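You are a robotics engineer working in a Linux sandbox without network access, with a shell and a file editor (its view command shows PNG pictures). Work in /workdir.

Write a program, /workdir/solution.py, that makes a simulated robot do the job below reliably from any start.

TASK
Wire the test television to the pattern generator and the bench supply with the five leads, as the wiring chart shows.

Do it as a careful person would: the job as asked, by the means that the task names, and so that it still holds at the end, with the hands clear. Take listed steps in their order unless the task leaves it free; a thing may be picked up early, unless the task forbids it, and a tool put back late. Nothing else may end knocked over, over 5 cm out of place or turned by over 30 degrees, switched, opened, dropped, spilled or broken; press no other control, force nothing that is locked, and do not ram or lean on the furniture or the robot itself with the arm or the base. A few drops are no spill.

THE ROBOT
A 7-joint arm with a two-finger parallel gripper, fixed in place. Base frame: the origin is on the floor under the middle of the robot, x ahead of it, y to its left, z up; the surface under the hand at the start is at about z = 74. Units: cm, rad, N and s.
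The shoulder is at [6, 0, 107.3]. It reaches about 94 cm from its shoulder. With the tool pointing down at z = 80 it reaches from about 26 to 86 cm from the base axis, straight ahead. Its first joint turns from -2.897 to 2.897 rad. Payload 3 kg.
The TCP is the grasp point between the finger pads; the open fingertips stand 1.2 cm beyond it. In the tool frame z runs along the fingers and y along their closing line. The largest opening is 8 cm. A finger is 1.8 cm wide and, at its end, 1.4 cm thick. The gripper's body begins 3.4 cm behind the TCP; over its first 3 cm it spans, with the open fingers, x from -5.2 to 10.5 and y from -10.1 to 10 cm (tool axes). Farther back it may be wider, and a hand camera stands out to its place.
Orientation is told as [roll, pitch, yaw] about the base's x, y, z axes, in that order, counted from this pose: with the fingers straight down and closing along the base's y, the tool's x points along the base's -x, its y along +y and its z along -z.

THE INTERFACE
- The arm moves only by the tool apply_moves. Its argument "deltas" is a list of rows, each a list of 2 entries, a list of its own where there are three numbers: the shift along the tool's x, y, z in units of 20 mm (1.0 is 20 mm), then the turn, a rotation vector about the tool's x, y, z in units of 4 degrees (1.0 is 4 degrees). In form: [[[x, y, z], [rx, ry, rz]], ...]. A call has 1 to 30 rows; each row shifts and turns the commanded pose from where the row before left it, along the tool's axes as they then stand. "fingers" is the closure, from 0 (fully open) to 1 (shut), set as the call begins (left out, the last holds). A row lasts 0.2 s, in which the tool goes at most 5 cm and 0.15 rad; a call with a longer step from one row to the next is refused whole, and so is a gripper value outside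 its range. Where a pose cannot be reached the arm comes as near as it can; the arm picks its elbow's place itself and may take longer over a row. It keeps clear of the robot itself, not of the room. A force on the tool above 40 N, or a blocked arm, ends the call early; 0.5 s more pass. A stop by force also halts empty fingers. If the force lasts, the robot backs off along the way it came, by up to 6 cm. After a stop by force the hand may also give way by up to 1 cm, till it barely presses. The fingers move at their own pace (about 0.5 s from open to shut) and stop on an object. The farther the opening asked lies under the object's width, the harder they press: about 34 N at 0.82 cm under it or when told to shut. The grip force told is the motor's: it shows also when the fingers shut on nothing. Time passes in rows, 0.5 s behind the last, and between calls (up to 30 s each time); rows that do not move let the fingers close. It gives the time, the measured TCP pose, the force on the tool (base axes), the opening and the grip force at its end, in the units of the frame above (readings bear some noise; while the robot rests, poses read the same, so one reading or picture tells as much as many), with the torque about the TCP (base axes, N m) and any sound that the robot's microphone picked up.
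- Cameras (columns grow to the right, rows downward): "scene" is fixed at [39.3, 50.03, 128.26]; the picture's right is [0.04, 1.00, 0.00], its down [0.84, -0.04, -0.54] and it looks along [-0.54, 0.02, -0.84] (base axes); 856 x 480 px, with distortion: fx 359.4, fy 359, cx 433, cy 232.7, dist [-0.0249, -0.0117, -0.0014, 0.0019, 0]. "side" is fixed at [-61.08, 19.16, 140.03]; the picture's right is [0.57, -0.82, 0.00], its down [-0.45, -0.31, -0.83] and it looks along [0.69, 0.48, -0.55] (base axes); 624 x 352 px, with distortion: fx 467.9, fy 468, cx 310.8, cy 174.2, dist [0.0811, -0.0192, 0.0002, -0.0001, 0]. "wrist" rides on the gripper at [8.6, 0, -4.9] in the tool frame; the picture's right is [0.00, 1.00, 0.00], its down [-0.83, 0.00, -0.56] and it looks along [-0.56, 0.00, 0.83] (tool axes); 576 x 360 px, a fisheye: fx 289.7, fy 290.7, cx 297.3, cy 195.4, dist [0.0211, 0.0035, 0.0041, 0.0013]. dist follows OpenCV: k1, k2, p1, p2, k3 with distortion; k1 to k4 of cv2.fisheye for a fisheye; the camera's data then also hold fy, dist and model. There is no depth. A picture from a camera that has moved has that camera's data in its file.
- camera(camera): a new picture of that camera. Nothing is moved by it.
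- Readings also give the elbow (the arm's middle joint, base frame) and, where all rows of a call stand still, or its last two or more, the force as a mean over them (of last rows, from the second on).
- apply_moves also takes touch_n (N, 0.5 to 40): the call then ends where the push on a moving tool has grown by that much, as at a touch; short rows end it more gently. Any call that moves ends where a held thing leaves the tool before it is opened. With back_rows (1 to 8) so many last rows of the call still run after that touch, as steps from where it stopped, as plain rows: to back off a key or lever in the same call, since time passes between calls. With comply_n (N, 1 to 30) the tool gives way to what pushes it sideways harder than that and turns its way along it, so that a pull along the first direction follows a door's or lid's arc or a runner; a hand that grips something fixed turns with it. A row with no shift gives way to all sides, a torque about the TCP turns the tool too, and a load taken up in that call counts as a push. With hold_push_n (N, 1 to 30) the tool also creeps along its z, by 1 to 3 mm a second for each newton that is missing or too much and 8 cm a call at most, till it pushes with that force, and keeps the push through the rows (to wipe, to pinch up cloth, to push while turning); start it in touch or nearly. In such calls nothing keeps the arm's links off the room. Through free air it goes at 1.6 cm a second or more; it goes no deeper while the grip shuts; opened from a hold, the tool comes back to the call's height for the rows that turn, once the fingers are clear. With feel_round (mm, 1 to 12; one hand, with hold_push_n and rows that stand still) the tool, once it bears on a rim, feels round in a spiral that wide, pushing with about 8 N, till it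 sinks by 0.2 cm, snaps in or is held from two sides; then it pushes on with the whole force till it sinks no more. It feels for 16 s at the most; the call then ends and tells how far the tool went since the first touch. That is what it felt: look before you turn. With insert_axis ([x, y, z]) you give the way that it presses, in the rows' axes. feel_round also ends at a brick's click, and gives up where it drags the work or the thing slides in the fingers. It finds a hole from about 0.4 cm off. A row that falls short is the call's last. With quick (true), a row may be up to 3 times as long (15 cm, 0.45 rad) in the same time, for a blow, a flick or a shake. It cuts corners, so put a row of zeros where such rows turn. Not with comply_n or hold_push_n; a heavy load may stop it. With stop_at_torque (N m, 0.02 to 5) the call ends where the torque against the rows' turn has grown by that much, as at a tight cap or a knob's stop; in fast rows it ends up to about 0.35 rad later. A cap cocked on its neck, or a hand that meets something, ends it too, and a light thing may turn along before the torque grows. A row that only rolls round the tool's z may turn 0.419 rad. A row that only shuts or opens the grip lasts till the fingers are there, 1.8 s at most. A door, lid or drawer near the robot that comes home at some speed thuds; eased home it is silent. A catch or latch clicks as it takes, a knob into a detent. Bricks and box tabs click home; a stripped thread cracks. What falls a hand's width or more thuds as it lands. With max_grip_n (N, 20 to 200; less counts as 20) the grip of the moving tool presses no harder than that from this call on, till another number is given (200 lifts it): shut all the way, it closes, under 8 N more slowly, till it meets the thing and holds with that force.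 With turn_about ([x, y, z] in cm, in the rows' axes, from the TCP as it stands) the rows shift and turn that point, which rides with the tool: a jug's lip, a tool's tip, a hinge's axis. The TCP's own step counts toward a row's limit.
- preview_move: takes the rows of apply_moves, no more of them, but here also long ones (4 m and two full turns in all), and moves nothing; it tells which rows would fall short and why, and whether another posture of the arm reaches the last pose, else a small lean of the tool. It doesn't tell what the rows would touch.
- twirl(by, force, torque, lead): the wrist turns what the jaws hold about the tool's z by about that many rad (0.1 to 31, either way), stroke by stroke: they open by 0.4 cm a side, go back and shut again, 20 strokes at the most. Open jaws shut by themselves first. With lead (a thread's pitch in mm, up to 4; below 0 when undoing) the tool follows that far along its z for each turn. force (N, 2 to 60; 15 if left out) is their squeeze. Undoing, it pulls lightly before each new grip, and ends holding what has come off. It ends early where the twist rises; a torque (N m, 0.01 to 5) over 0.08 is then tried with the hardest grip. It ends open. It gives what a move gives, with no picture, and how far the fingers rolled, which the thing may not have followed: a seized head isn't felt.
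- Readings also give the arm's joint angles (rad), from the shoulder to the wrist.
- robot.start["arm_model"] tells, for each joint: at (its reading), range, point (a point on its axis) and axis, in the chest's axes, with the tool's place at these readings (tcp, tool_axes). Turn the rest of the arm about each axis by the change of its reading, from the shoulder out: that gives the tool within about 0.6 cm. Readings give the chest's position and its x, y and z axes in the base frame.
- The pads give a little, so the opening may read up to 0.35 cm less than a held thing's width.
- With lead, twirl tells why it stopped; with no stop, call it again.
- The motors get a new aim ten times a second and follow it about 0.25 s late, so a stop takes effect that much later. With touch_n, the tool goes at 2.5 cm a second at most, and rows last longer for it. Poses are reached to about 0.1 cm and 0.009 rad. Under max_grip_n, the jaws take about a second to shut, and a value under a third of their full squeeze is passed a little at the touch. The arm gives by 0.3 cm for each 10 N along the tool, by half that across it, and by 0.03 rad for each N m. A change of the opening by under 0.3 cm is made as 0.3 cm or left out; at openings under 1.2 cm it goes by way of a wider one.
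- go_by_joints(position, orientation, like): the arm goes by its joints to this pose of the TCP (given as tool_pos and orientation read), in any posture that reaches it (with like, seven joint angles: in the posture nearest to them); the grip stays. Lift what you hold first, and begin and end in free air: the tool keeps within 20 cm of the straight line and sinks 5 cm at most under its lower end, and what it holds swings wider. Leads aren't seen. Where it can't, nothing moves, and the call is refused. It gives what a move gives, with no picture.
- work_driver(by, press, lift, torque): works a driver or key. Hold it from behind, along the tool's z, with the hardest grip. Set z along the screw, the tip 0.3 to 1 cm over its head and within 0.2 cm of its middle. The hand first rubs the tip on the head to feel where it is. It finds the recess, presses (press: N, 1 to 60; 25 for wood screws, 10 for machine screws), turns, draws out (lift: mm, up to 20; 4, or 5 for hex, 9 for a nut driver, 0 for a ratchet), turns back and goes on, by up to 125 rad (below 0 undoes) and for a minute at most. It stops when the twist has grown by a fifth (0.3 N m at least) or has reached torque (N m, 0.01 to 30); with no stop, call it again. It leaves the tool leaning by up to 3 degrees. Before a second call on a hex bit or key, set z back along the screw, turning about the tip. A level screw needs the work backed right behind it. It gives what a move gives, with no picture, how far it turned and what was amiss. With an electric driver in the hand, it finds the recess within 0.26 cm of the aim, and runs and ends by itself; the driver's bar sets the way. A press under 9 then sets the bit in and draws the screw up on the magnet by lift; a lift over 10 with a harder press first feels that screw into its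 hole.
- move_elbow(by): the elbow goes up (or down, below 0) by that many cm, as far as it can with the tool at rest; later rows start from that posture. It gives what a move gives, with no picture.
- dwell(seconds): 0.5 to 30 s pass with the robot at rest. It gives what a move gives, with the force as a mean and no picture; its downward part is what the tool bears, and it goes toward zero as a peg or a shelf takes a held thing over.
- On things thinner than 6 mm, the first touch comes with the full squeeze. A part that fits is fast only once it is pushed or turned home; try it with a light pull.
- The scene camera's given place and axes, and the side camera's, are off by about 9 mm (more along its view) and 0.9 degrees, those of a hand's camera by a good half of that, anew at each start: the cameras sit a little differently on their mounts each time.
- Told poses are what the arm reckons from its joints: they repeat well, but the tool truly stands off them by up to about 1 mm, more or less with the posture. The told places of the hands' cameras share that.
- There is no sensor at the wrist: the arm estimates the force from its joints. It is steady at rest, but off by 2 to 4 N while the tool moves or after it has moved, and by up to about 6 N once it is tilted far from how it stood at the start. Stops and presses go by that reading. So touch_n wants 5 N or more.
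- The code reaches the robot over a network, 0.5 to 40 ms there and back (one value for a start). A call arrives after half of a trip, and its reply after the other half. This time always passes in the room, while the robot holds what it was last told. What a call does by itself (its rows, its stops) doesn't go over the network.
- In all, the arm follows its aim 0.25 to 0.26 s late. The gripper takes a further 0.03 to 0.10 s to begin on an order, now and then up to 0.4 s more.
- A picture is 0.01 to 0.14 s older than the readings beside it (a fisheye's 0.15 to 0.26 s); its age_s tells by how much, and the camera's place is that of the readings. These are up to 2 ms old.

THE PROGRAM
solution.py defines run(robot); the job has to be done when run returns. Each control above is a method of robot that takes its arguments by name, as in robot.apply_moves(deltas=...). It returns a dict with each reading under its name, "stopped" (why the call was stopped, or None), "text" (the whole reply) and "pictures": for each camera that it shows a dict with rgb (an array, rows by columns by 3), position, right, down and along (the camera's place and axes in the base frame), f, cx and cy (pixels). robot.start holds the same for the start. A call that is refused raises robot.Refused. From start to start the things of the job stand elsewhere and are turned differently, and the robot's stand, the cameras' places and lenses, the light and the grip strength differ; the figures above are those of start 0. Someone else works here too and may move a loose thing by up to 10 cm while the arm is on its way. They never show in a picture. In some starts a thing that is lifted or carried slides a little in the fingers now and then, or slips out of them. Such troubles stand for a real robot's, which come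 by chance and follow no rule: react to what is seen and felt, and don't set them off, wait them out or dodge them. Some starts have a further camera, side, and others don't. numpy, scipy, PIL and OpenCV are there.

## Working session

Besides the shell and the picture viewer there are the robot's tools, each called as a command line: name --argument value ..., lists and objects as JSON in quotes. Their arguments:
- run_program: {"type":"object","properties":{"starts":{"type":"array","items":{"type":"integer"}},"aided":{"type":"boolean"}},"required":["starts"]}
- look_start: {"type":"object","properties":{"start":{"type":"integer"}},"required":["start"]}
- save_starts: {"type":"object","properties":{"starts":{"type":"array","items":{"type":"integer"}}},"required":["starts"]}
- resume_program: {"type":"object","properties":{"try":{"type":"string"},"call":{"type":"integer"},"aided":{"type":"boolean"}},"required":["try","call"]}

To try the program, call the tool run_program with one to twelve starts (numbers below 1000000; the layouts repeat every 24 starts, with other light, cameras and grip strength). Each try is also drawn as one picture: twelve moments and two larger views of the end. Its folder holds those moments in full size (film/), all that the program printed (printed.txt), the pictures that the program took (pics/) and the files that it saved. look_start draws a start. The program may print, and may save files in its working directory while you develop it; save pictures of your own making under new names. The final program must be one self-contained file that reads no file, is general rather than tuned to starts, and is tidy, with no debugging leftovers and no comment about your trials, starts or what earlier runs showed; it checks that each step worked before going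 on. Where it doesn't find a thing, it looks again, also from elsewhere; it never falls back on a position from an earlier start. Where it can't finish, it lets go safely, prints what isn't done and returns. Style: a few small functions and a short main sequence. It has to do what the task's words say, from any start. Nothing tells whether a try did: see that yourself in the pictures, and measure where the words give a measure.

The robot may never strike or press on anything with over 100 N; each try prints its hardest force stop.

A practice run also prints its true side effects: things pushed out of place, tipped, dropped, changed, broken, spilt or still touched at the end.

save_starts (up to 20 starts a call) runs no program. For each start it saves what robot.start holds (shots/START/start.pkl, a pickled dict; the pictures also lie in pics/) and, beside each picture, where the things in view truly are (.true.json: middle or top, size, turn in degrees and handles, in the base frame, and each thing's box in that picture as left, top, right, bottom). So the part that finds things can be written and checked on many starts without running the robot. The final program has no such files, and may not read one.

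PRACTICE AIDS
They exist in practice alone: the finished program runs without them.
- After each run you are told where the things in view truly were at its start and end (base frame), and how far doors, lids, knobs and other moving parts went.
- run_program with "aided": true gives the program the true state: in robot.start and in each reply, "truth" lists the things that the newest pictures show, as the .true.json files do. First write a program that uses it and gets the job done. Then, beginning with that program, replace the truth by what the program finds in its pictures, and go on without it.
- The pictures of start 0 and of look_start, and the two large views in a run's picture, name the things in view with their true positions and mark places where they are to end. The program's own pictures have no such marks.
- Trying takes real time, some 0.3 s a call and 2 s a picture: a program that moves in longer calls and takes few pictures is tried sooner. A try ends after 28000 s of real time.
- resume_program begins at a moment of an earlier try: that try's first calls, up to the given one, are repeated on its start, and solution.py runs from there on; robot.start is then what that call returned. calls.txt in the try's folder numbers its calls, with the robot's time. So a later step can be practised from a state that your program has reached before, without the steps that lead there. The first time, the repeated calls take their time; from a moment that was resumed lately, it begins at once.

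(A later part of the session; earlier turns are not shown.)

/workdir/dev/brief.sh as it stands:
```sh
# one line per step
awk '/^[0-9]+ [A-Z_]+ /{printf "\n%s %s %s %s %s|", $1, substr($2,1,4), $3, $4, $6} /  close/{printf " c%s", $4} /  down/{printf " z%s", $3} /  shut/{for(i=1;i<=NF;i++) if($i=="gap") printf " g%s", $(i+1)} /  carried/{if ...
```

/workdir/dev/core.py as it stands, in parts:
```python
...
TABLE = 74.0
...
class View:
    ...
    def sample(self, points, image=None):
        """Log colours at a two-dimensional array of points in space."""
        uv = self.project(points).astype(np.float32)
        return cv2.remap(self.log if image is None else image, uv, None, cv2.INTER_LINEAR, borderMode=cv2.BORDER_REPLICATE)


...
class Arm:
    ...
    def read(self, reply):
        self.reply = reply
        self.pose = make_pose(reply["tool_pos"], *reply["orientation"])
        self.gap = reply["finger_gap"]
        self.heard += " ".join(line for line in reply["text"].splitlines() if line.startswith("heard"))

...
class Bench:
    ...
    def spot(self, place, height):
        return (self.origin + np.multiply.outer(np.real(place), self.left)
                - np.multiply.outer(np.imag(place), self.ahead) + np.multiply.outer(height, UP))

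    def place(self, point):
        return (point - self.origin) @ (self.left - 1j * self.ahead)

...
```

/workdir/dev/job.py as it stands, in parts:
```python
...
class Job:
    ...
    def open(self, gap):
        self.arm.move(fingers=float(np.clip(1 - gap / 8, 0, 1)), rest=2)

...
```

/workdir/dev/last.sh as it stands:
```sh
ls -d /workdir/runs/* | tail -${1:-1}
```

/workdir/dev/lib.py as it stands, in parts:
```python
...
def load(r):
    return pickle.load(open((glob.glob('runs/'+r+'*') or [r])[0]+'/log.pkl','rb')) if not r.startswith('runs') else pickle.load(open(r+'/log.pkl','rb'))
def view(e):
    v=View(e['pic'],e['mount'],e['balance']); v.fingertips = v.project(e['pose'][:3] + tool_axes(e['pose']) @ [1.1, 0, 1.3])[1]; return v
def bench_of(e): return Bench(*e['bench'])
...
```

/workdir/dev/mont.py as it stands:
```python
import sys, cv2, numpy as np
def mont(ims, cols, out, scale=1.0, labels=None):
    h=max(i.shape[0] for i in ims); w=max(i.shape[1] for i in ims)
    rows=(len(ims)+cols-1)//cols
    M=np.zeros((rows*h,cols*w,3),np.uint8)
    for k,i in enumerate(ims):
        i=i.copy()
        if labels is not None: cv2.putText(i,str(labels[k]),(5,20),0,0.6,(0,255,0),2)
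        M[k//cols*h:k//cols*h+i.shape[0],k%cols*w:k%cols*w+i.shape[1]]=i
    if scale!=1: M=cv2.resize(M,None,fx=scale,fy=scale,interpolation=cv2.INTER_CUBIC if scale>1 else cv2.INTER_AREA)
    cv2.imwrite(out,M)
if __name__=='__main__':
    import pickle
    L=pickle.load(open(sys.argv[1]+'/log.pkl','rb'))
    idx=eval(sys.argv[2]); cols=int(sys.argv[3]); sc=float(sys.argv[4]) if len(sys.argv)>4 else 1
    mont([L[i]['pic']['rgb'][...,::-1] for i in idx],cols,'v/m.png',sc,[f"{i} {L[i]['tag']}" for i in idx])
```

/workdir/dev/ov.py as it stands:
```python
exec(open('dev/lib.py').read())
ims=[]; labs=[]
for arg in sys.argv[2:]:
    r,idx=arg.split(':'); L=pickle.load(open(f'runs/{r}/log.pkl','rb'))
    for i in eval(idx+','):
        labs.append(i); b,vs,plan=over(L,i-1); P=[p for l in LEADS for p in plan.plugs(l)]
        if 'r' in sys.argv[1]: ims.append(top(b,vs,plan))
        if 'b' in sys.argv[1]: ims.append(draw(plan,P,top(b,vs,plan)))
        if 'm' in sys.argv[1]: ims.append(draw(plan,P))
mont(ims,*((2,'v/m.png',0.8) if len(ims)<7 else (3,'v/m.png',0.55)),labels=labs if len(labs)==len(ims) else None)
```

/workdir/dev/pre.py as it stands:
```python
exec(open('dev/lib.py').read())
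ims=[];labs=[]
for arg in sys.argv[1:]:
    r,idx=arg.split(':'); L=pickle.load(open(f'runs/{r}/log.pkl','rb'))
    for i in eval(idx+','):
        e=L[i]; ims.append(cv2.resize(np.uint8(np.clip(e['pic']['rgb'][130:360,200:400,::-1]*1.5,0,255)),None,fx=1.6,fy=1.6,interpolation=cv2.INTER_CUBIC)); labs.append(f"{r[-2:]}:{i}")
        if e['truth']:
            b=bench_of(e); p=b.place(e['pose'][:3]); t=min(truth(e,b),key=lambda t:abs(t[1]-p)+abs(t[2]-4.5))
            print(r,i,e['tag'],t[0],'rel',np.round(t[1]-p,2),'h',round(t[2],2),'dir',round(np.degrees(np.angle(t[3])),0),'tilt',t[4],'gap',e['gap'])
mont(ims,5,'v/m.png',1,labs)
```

```bash
cd /workdir; for r in $(sh dev/last.sh 4); do echo; echo -n $r; sh dev/brief.sh $r | cut -c1-120; done
```

```text
/workdir/runs/009_start15
11 PLUG blue (-27.8+14j) (-0.3+0j)| c0.96 z1.85 g1.12 SNAP (0.01-0.13j)
15 PLUG red (14.8+16.6j) (-0.3+0j)| c0.99 z1.77 g1.15 SNAP (0.05-0.21j)
19 RAKE white (-33.3+9.4j) (-4.3+1.1j)| z1.52
21 PLUG white (17.8+10j) (-0.3+1.2j)| c0.93 z2.44 g0.0
24 LAY_ white (-33.4+11.1j) (-0.3-0j)| c0.98 z1.8 g1.12
27 RAKE black (-33.8+5.7j) (-4.3+1.1j)| z1.5
29 PLUG yellow (-28.1+22.6j) (-0.3-0j)| c0.99 z1.73 g1.15 SNAP (-0+0.02j)
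33 PLUG white (-41.2+12.8j) (-0.3-0j)| c0.98 z1.74 g1.15 SNAP -0.15j
37 PLUG black (-33.8+11.2j) (-0.3+0j)| c0.93 z1.74 g1.99 SNAP (-0.01-0.13j)
41 PLUG red (-38.3+19.6j) (-0.3+0j)| c0.99 z1.88 g1.15 SNAP (-0.04-0.15j)
45 LAY_ yellow (16.4+26.9j) (-0.3+0j)| c0.99 z2.26 g1.01
48 LAY_ white (12+9.9j) (-0.3+1.2j)| c0.94 z2.34 g0.0
51 RAKE black (17.5+5j) (-4.3-0.6j)| z1.51
53 PLUG yellow (12.9+23j) (-0.3+0j)| c0.99 z1.7 g1.15 SNAP (0.04-0.03j)
57 PLUG white (12.3+10.8j) (-0.3+0j)| c0.95 z2.19 g1.12 (0.04-0.51j) (0.01-0.79j)
61 RAKE black (17.6+8.7j) (-4.6-1j)| z1.49
63 PLUG black (17.9+10.5j) (-0.3+0.6j)| c0.97 z1.73 g2.03 SNAP (0.05-0.08j)
67 PLUG blue (24.6+15.3j) (-0.3-0j)| c0.99 z1.81 g1.12 (0.12+0.32j) SNAP (0.1-0.25j)
71 RAKE white (-1.1+0.8j) (-14.3-0.8j)| z1.96
73 RAKE white (-1+1j) (-13.6+0.3j)| z2.08
75 RAKE white (0.3+2.6j) (-12.6-1.2j)| z2.16
77 RAKE white (-1+0.8j) (-13.6+0.8j)| z2.17
79 RAKE white (-1+1j) (-13.6+0.5j)| z2.1
81 RAKE white (-1+0.8j) (-14.3+0.1j)| z2.11
83 RAKE white (-1+0.8j) (-14.3-0.1j)| z2.16
85 RAKE white (-0.9+1j) (-14.3-0.1j)| z2.19

/workdir/runs/009_start22
11 PLUG yellow (21.6+27j) (-0.3-0j)| c0.99 z1.79 g1.14 SNAP (-0.06+0.02j)
15 RAKE white (-40.3+4.8j) (-4.2+1.1j)| z1.46
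17 RAKE black (23.1+8.1j) (-4.4-1.1j)| z1.46
19 PLUG white (10.6+11.5j) (-0.3-0j)| c0.95 z1.76 g1.14 SNAP (-0.01-0.24j)
23 RAKE black (-27.6+4j) (-10.1+0.9j)| z1.45
25 PLUG red (13.9+17j) (-0.3+0j)| c0.99 z1.75 g1.14 SNAP (-0.09+0.01j)
29 PLUG blue (23.9+15.4j) (-0.3-0j)| c0.99 z1.66 g1.17 SNAP (-0.07-0.03j)
33 PLUG black (22.8+11.3j) (-0.3-0j)| c0.97 z1.7 g2.0 SNAP (-0.01+0.11j)
37 PLUG blue (-22.9+6.1j) (-0.3-2.9j)| c0.98 z1.74 g1.17 (-0.04+0.22j) (-0.03+0.17j)
41 PLUG yellow (-31.2+23.8j) (-0.3+0j)| c0.99 z1.74 g1.14 SNAP (-0.04-0.02j)
45 LAY_ blue (-20.8+24.6j) (-0.3+0j)| c0.98 z1.56 g1.14
48 PLUG blue (-20.1+23.8j) (-0.3+0j)| c0.97 z1.73 g1.14 SNAP (-0.02-0.02j)
52 RAKE black (-28.9+7.2j) (-8.8+1.3j)| z1.49
54 PLUG red (-38.1+13.7j) (-0.3+0j)| c0.99 z1.74 g1.14 SNAP (-0.11-0.06j)
58 PLUG white (-40.8+9.2j) (-0.3-1.2j)| c0.98 z1.71 g1.14 SNAP (-0.06-0.27j)
62 LAY_ black (-28+10j) (-6.8+0.1j)| z1.29 g0.24
64 PLUG black (-24.3+23.4j) (-0.3-0j)| c0.92 z1.67 g2.05 (-0.03+0.28j) (-0.05+0.26j)
68 PLUG black (-22.3+25j) (-0.3+0j)| c0.9 z1.59 g2.05 (0.06+0.62j) (0.05+0.62j)
72 PLUG black (-22.6+24.8j) (-0.3+0j)| c0.9 z1.73 g2.07 (0.11+0.82j)
76 PLUG black (-22.6+25.1j) (-0.3+0j)| c0.93 z1.71 g2.02 (-0.08+0.3j) (-0.1+0.23j)
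80 PLUG black (-22.9+24.7j) (-0.3+0j)| c0.91 z1.7 g2.05 (-0.02+0.56j) (-0.03+0.52j)
84 PLUG black (-23.2+24.9j) (-0.3+0j)| c0.92 z1.7 g2.05 (-0.03+0.26j) (-0.02+0.15j)
88 PLUG black (-23.1+24.8j) (-0.3-0j)| c0.94 z1.79 g2.05 (-0.01-0.04j) (-0.08-0.13j)
92 PLUG black (-22.9+24.7j) (-0.3-0j)| c0.93 z1.83 g2.02 (-0.07+0.71j)
96 LAY_ black (-23.3+24.9j) (-0.3-0j)| c0.93 z1.73 g2.02
99 LAY_ black (-22.7+24.7j) (-0.3+0j)| c0.9 z1.7 g2.05

/workdir/runs/009_start5
11 PLUG blue (-32.6+12.5j) (-0.3-0j)| c0.98 z1.81 g1.15 SNAP (0.01-0.14j)
15 PLUG yellow (27.4+23.7j) (-0.3+0j)| c0.99 z1.75 g1.15 SNAP -0.12j
19 PLUG white (10.1+9.5j) (-0.3+1.2j)| c0.93 z1.74 g1.15 SNAP (-0.01-0j)
23 PLUG red (19.4+16.3j) (-0.3+0j)| c0.99 z1.7 g1.15 SNAP (-0.02-0.12j)
27 RAKE black (-30.8+7.3j) (-4.5+1.1j)| z1.72
29 RAKE white (-39.9+2j) (-13.8+0.6j)| z1.56
31 PLUG yellow (-26.8+22.7j) (-0.3-0j)| c0.99 z1.74 g1.15 SNAP (-0.01-0.01j)
35 PLUG black (-30.5+15.9j) (-0.8+0j)| c0.93 z1.73 g2.0 SNAP (0.03-0.19j)
39 PLUG white (-37.4+6.2j) (-0.8-2.9j)| c0.98 z1.71 g1.15 SNAP (-0.07-0.82j)
43 PLUG red (-33.3+18.7j) (-0.3+0j)| c0.99 z1.71 g1.11 (-0.07+0.11j) (-0.06-0.4j)
47 PLUG red (-33.3+19.1j) (-0.3-0j)| c0.99 z1.75 g1.15 SNAP (-0.02-0.24j)
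51 LAY_ blue (21.1+13j) (-0.3+0j)| c0.99 z1.65 g1.15
54 PLUG blue (21+16.9j) (-0.3+0j)| c0.99 z1.64 g1.15 SNAP (-0.02+0.06j)
58 RAKE black (17.5+4.5j) (-11.6+1j)| z1.74
60 RAKE black (17.2+5.1j) (-4.6-0.9j)| z1.76
62 LAY_ black (18.2+11.5j) (-5.3-0.4j)| z1.27 g0.3
64 PLUG black (13+14.7j) (-0.3+0j)| c0.94 z1.71 g2.0 SNAP (-0.02+0.16j)

/workdir/runs/009_start8
11 PLUG blue (-26.8+15.3j) (-0.3+0j)| c0.95 z1.83 g1.12 SNAP (0.06-0.09j)
15 PLUG red (20.1+18.6j) (-0.3+0j)| c0.98 z1.72 g1.16 SNAP (-0.07-0.02j)
19 PLUG yellow (30+22.4j) (-0.3+0j)| c0.99 z1.72 g1.16 SNAP (-0.03+0.08j)
23 RAKE black (17+9.5j) (-4.2-1.1j)| z1.43
25 RAKE black (-33.5+5.8j) (-4.2+1.1j)| z1.4
27 PLUG white (-22.7+12j) (-0.3-0j)| c0.98 z1.78 g1.16 SNAP (0.06-0.09j)
31 PLUG yellow (-22.5+24.1j) (-0.3+0j)| c0.98 z1.72 g1.16 SNAP (0.09-0.13j)
35 PLUG black (-33.6+12.1j) (-0.3+0j)| c0.92 z1.7 g2.01 SNAP (0.08-0.02j)
39 PLUG red (-31.3+26.4j) (-0.3-0j)| c0.98 z1.69 g1.16 SNAP (0.07-0.26j)
43 RAKE black (17.2+9.6j) (-4.3-1.1j)| z1.43
45 RAKE white (16.8+7.8j) (-4.1-1.1j)| z1.44
47 LAY_ white (16.6+11.4j) (-5.3-0j)| z1.57 g0.24
49 PLUG white (8.9+23.5j) (-0.3-0j)| c0.91 z1.79 g1.16 (-0.01+0.4j) SNAP (-0.03-0.05j)
53 PLUG black (17.1+13.7j) (-0.3-0j)| c0.96 z1.83 g2.01 (-0.03+0.62j) (0.01+0.03j)
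57 PLUG black (16.4+13j) (-0.3-0j)| c0.98 z1.73 g2.01 (-0.04+0.82j)
61 PLUG blue (25.6+12.8j) (-0.3+0j)| c0.99 z1.79 g1.16 SNAP (-0.08-0.12j)
65 LAY_ black (14.4+12.6j) (-0.3+0j)| c0.91 z1.79 g2.01
68 PLUG black (12.7+12.8j) (-0.3-0j)| c0.88 z1.76 g2.01 SNAP (-0.06+0.66j)
```

```bash
cd /workdir; python dev/pre.py 009_start22:34,65,69,73,77,81,85,89 009_start8:54,58 009_start8:69,36 009_start5:44,36 009_start15:58; grep -A14 "^64 \|^88 " runs/009_start22/notes.txt | cut -c1-150 | grep -v "options\|^t "
```

```text
009_start22 34 push_home black rel (0.02-0.43j) h 4.6 dir -90.0 tilt 90 gap 2.0
009_start22 65 push_home black rel (-0.03-0.39j) h 4.7 dir -91.0 tilt 85 gap 2.02
009_start22 69 push_home black rel (-0.06-0.42j) h 4.9 dir -90.0 tilt 77 gap 2.02
009_start22 73 push_home black rel (-0.02-0.41j) h 5.0 dir -90.0 tilt 74 gap 2.05
009_start22 77 push_home black rel (-0.03+0.02j) h 4.8 dir -90.0 tilt 73 gap 2.02
009_start22 81 push_home black rel (-0.08-0.43j) h 5.0 dir -92.0 tilt 72 gap 2.05
009_start22 85 push_home black rel (0.01-0.01j) h 5.0 dir -90.0 tilt 70 gap 2.02
009_start22 89 push_home black rel (-0.07+0.17j) h 5.2 dir -89.0 tilt 69 gap 2.02
009_start8 54 push_home black rel (0.01-0.48j) h 3.9 dir -90.0 tilt 117 gap 1.97
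009_start8 58 push_home black rel (0.03-0.38j) h 4.3 dir -90.0 tilt 99 gap 2.01
009_start8 69 push_home black rel (-0.01-0.81j) h 4.6 dir -91.0 tilt 88 gap 2.01
009_start8 36 push_home black rel (-0.01-0.35j) h 4.2 dir -91.0 tilt 93 gap 2.01
009_start5 44 push_home red rel (0.01-0.51j) h 4.5 dir -90.0 tilt 90 gap 1.11
009_start5 36 push_home black rel (0.02-0.68j) h 4.4 dir -90.0 tilt 94 gap 2.0
009_start15 58 push_home white rel (0.01-0.25j) h 4.2 dir -91.0 tilt 90 gap 1.12
64 PLUG_IN black (-24.3+23.4j) grip (-0.3-0j) 1.77 0.17 3.0
  close (0.18-0.08j) -2.5 0.92
  down (-24+23.2j) 1.67 F [-1  0  1] gap 2.99 
  shut (-24+23.2j) 1.67 F [-1  0  1] gap 2.05 
  carried (-19.5+8.9j) 8.36 F [-1  0 -3] gap 2.02 
  pre (-19.5+3.2j) 5.49 F [-1  0  0] gap 2.02 
  touch (-19.6+2.8j) 5.53 F [-3  0  0] gap 2.02 row 6: F changed by as much as was aske
  feel (-19.6+2.2j) 5.61 F [-3  1 -1] gap 2.02 row 5: it sank and bears again, or is held from two sides; 
  short (-0.03+0.28j) -0.02
  more (-19.7+2.2j) 5.59 F [-6  1  1] gap 2.02 row 10: F changed by as much as was ask
  short (-0.05+0.26j) -0.04
68 PLUG_IN black (-22.3+25j) grip (-0.3+0j) 1.77 0.17 3.0
  close (0.27+0.08j) -4.52 0.9
--
88 PLUG_IN black (-23.1+24.8j) grip (-0.3-0j) 1.77 0.17 3.0
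  close (0.51+0.05j) -5.87 0.94
  down (-23.3+24.8j) 1.79 F [ 0 -1  0] gap 3.08 
  shut (-23.3+24.8j) 1.82 F [0 0 0] gap 2.05 
  carried (-19.6+8.9j) 8.57 F [-1 -2  0] gap 2.02 
  pre (-19.6+3.3j) 5.84 F [-2 -2  0] gap 2.02 
  touch (-19.6+2.1j) 5.81 F [-2 -2  0] gap 2.02 row 8: F changed by as much as was aske
  feel (-19.6+1.8j) 6.32 F [-5  0  2] gap 2.02 row 5: it sank and bears again, or is held from two sides; 
  short (-0.01-0.04j) 0.54
  more (-19.7+1.7j) 6.31 F [-7  0  3] gap 2.02 row 11: F changed by as much as was ask
  short (-0.08-0.13j) 0.53
92 PLUG_IN black (-22.9+24.7j) grip (-0.3-0j) 1.77 0.17 3.0
  close (0.37+0.04j) -6.82 0.93
```

View /workdir/v/m.png

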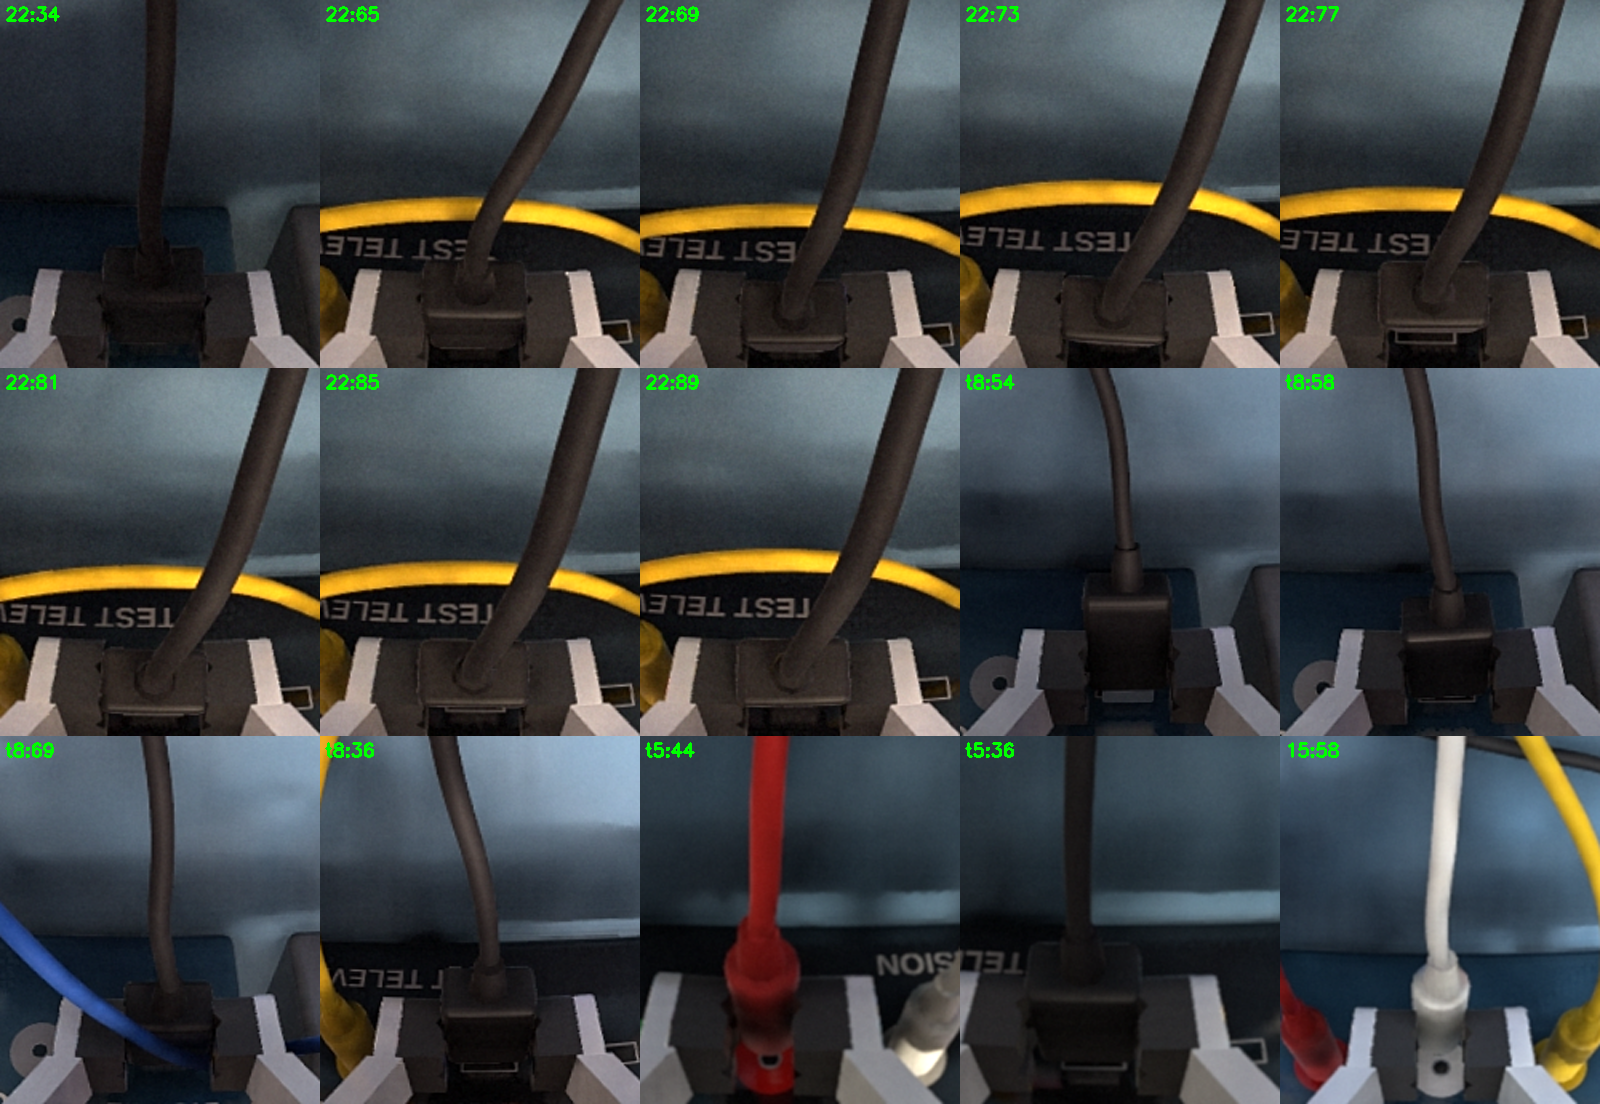

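```bash
cd /workdir && python dev/ov.py r 009_start8:11,43,49,53,65,68 009_start5:51,58,60,62,64,68 009_start22:11,37,52,54,62,68; grep -A9 "^53 \|^57 " runs/009_start8/notes.txt | cut -c1-150 | grep -v "options\|^t \|short\|close"
```

```text
53 PLUG_IN black (17.1+13.7j) grip (-0.3-0j) 1.77 0.17 3.0
  down (16.8+13.7j) 1.83 F [ 1 -2 -2] gap 3.03 
  shut (16.8+13.7j) 1.83 F [ 1 -2 -2] gap 2.01 
  carried (11+8.8j) 8.58 F [-1 -1  0] gap 1.97 
  pre (11.1+3.2j) 5.52 F [-1 -1  0] gap 1.97 
  touch (11.1+2.8j) 5.56 F [ 0 -1 -1] gap 1.97 row 5: F changed by as much as was aske
  feel (11.1+2.4j) 5.74 F [-7 -6 -2] gap 1.97 
  more (11.1+1.8j) 5.78 F [-26  -7   4] gap 1.97 
--
57 PLUG_IN black (16.4+13j) grip (-0.3-0j) 1.77 0.17 3.0
  down (16+13j) 1.73 F [ 0 -1  0] gap 3.03 
  shut (16+13j) 1.74 F [ 0 -1  0] gap 2.01 
  carried (11.1+8.9j) 8.49 F [-1 -2 -1] gap 2.01 
  pre (11+3.3j) 5.37 F [ 0 -2  0] gap 2.01 
  touch (11.1+2.8j) 5.29 F [-4 -1 -2] gap 2.01 row 6: F changed by as much as was aske
  feel (11.1+2.7j) 5.51 F [-5 -2 -1] gap 2.01 row 5: it sank and bears again, or is held from two sides; 
```

View /workdir/v/m.png

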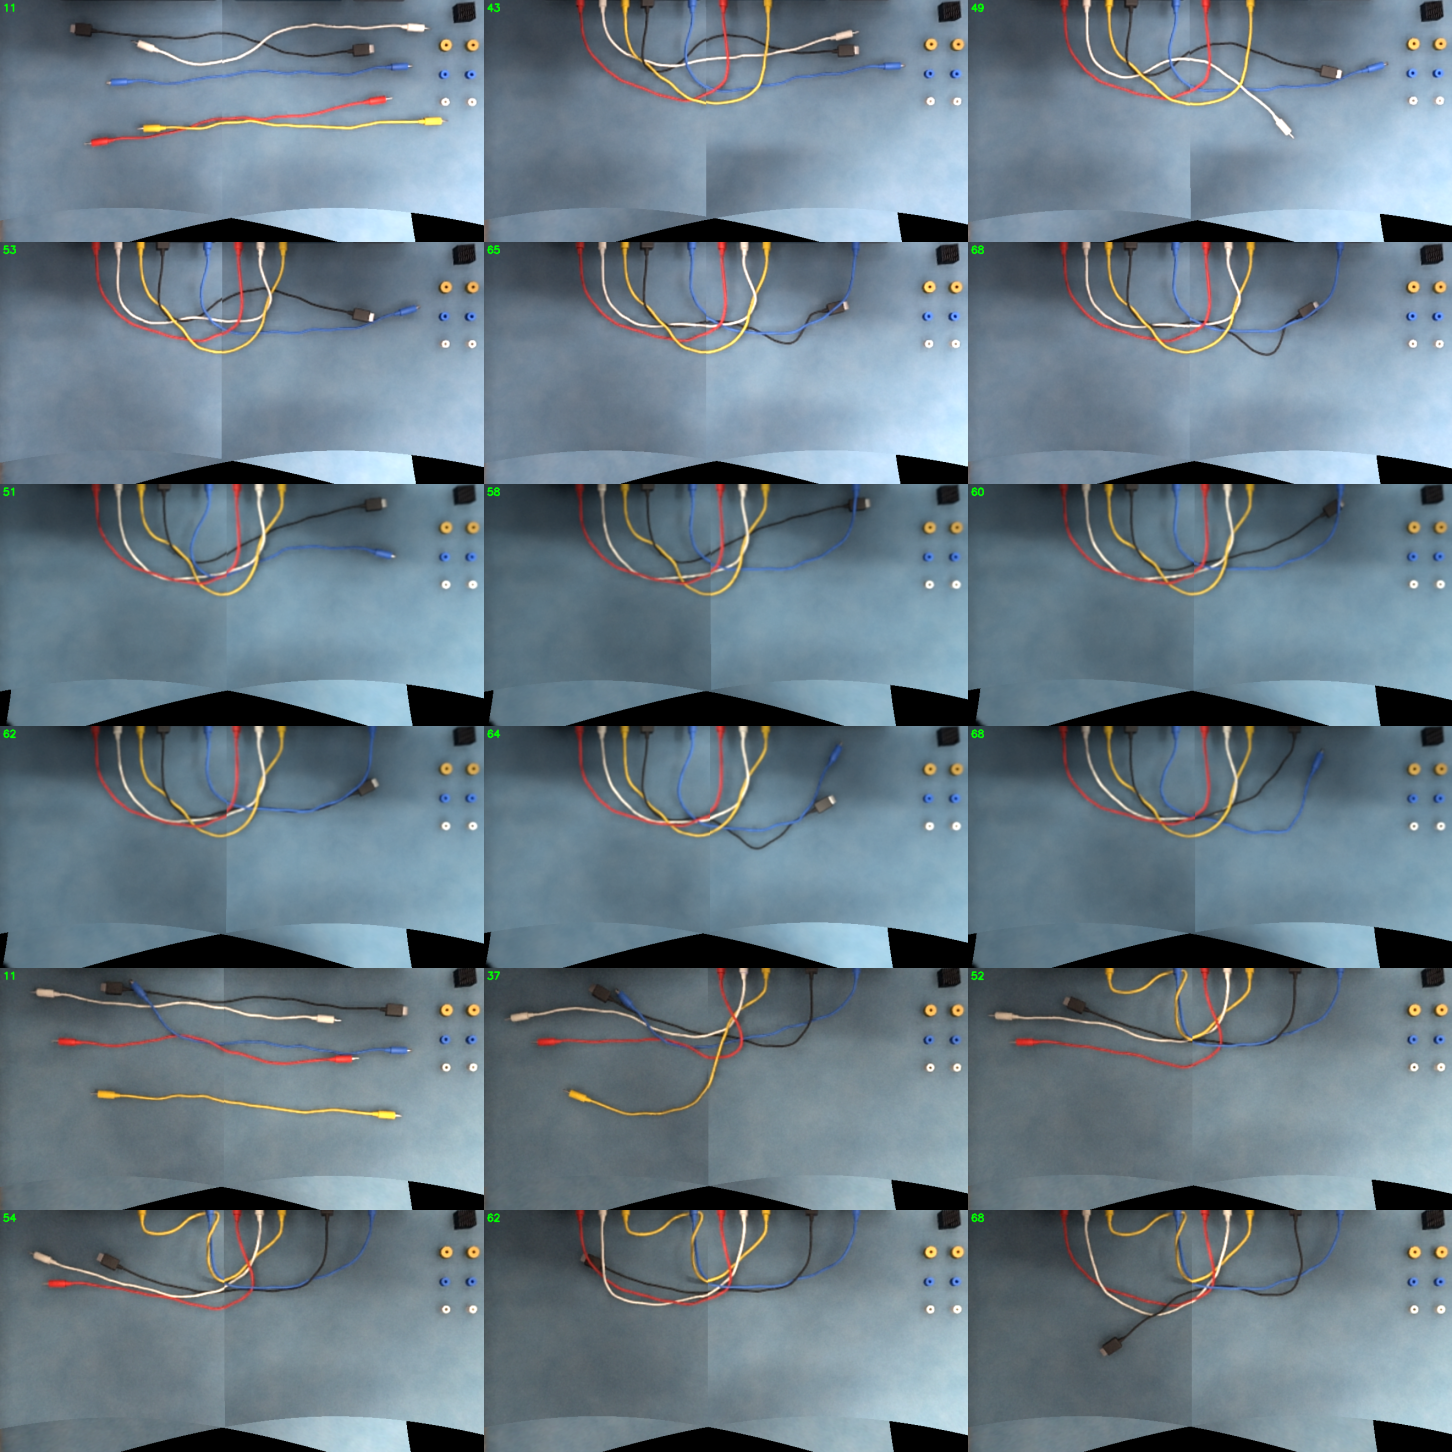

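```bash
cd /workdir && grep -h "limit" runs/009*/notes.txt | cut -c1-110; cat > dev/t10.py <<'EOF'
exec(open('dev/lib.py').read())
ims=[]
for r in (5,8,22):
    L=pickle.load(open(f'runs/009_start{r}/log.pkl','rb')); e=L[9]; b=bench_of(e); v=view(e)
    if b.place(v.eye).real>0: e=L[10]; v=view(e)
    z=-70-15j+np.arange(0,50,0.1)+1j*np.arange(0,60,0.1)[:,None]
    im=np.ascontiguousarray(v.sample(b.spot(z,0),v.picture['rgb'])[...,::-1])
    for s in (-60,-55,-50,-45): cv2.line(im,(int((s+70)*10),0),(int((s+70)*10),30),(0,255,0),1)
    ims.append(im); print(b.place(v.eye),v.eye[2]-TABLE)
mont(ims,3,'v/m.png',0.8)
EOF
python dev/t10.py
```

```text
  down (-28.9+8.2j) 1.52 F [1 0 2] gap 0.0 row 6: F passed its limit at 40 N (the 
  down (12.8+8.9j) 1.43 F [-1 -1 -1] gap 0.0 row 6: F passed its limit at 40 N (the 
  raked (12.7+8.9j) 1.42 F [ 0 -1  0] gap 0.0 row 1: F passed its limit at 40 N (the 
  down (-29.2+5.1j) 1.4 F [ 0 -2  2] gap 0.0 row 6: F passed its limit at 40 N (the 
(-27.393762123320073+17.204310757768337j) 40.94764753174604
(-28.12636407298333+18.907688837657986j) 42.393608542185504
(-27.852071987948065+18.452141221158154j) 41.798404074515105
```

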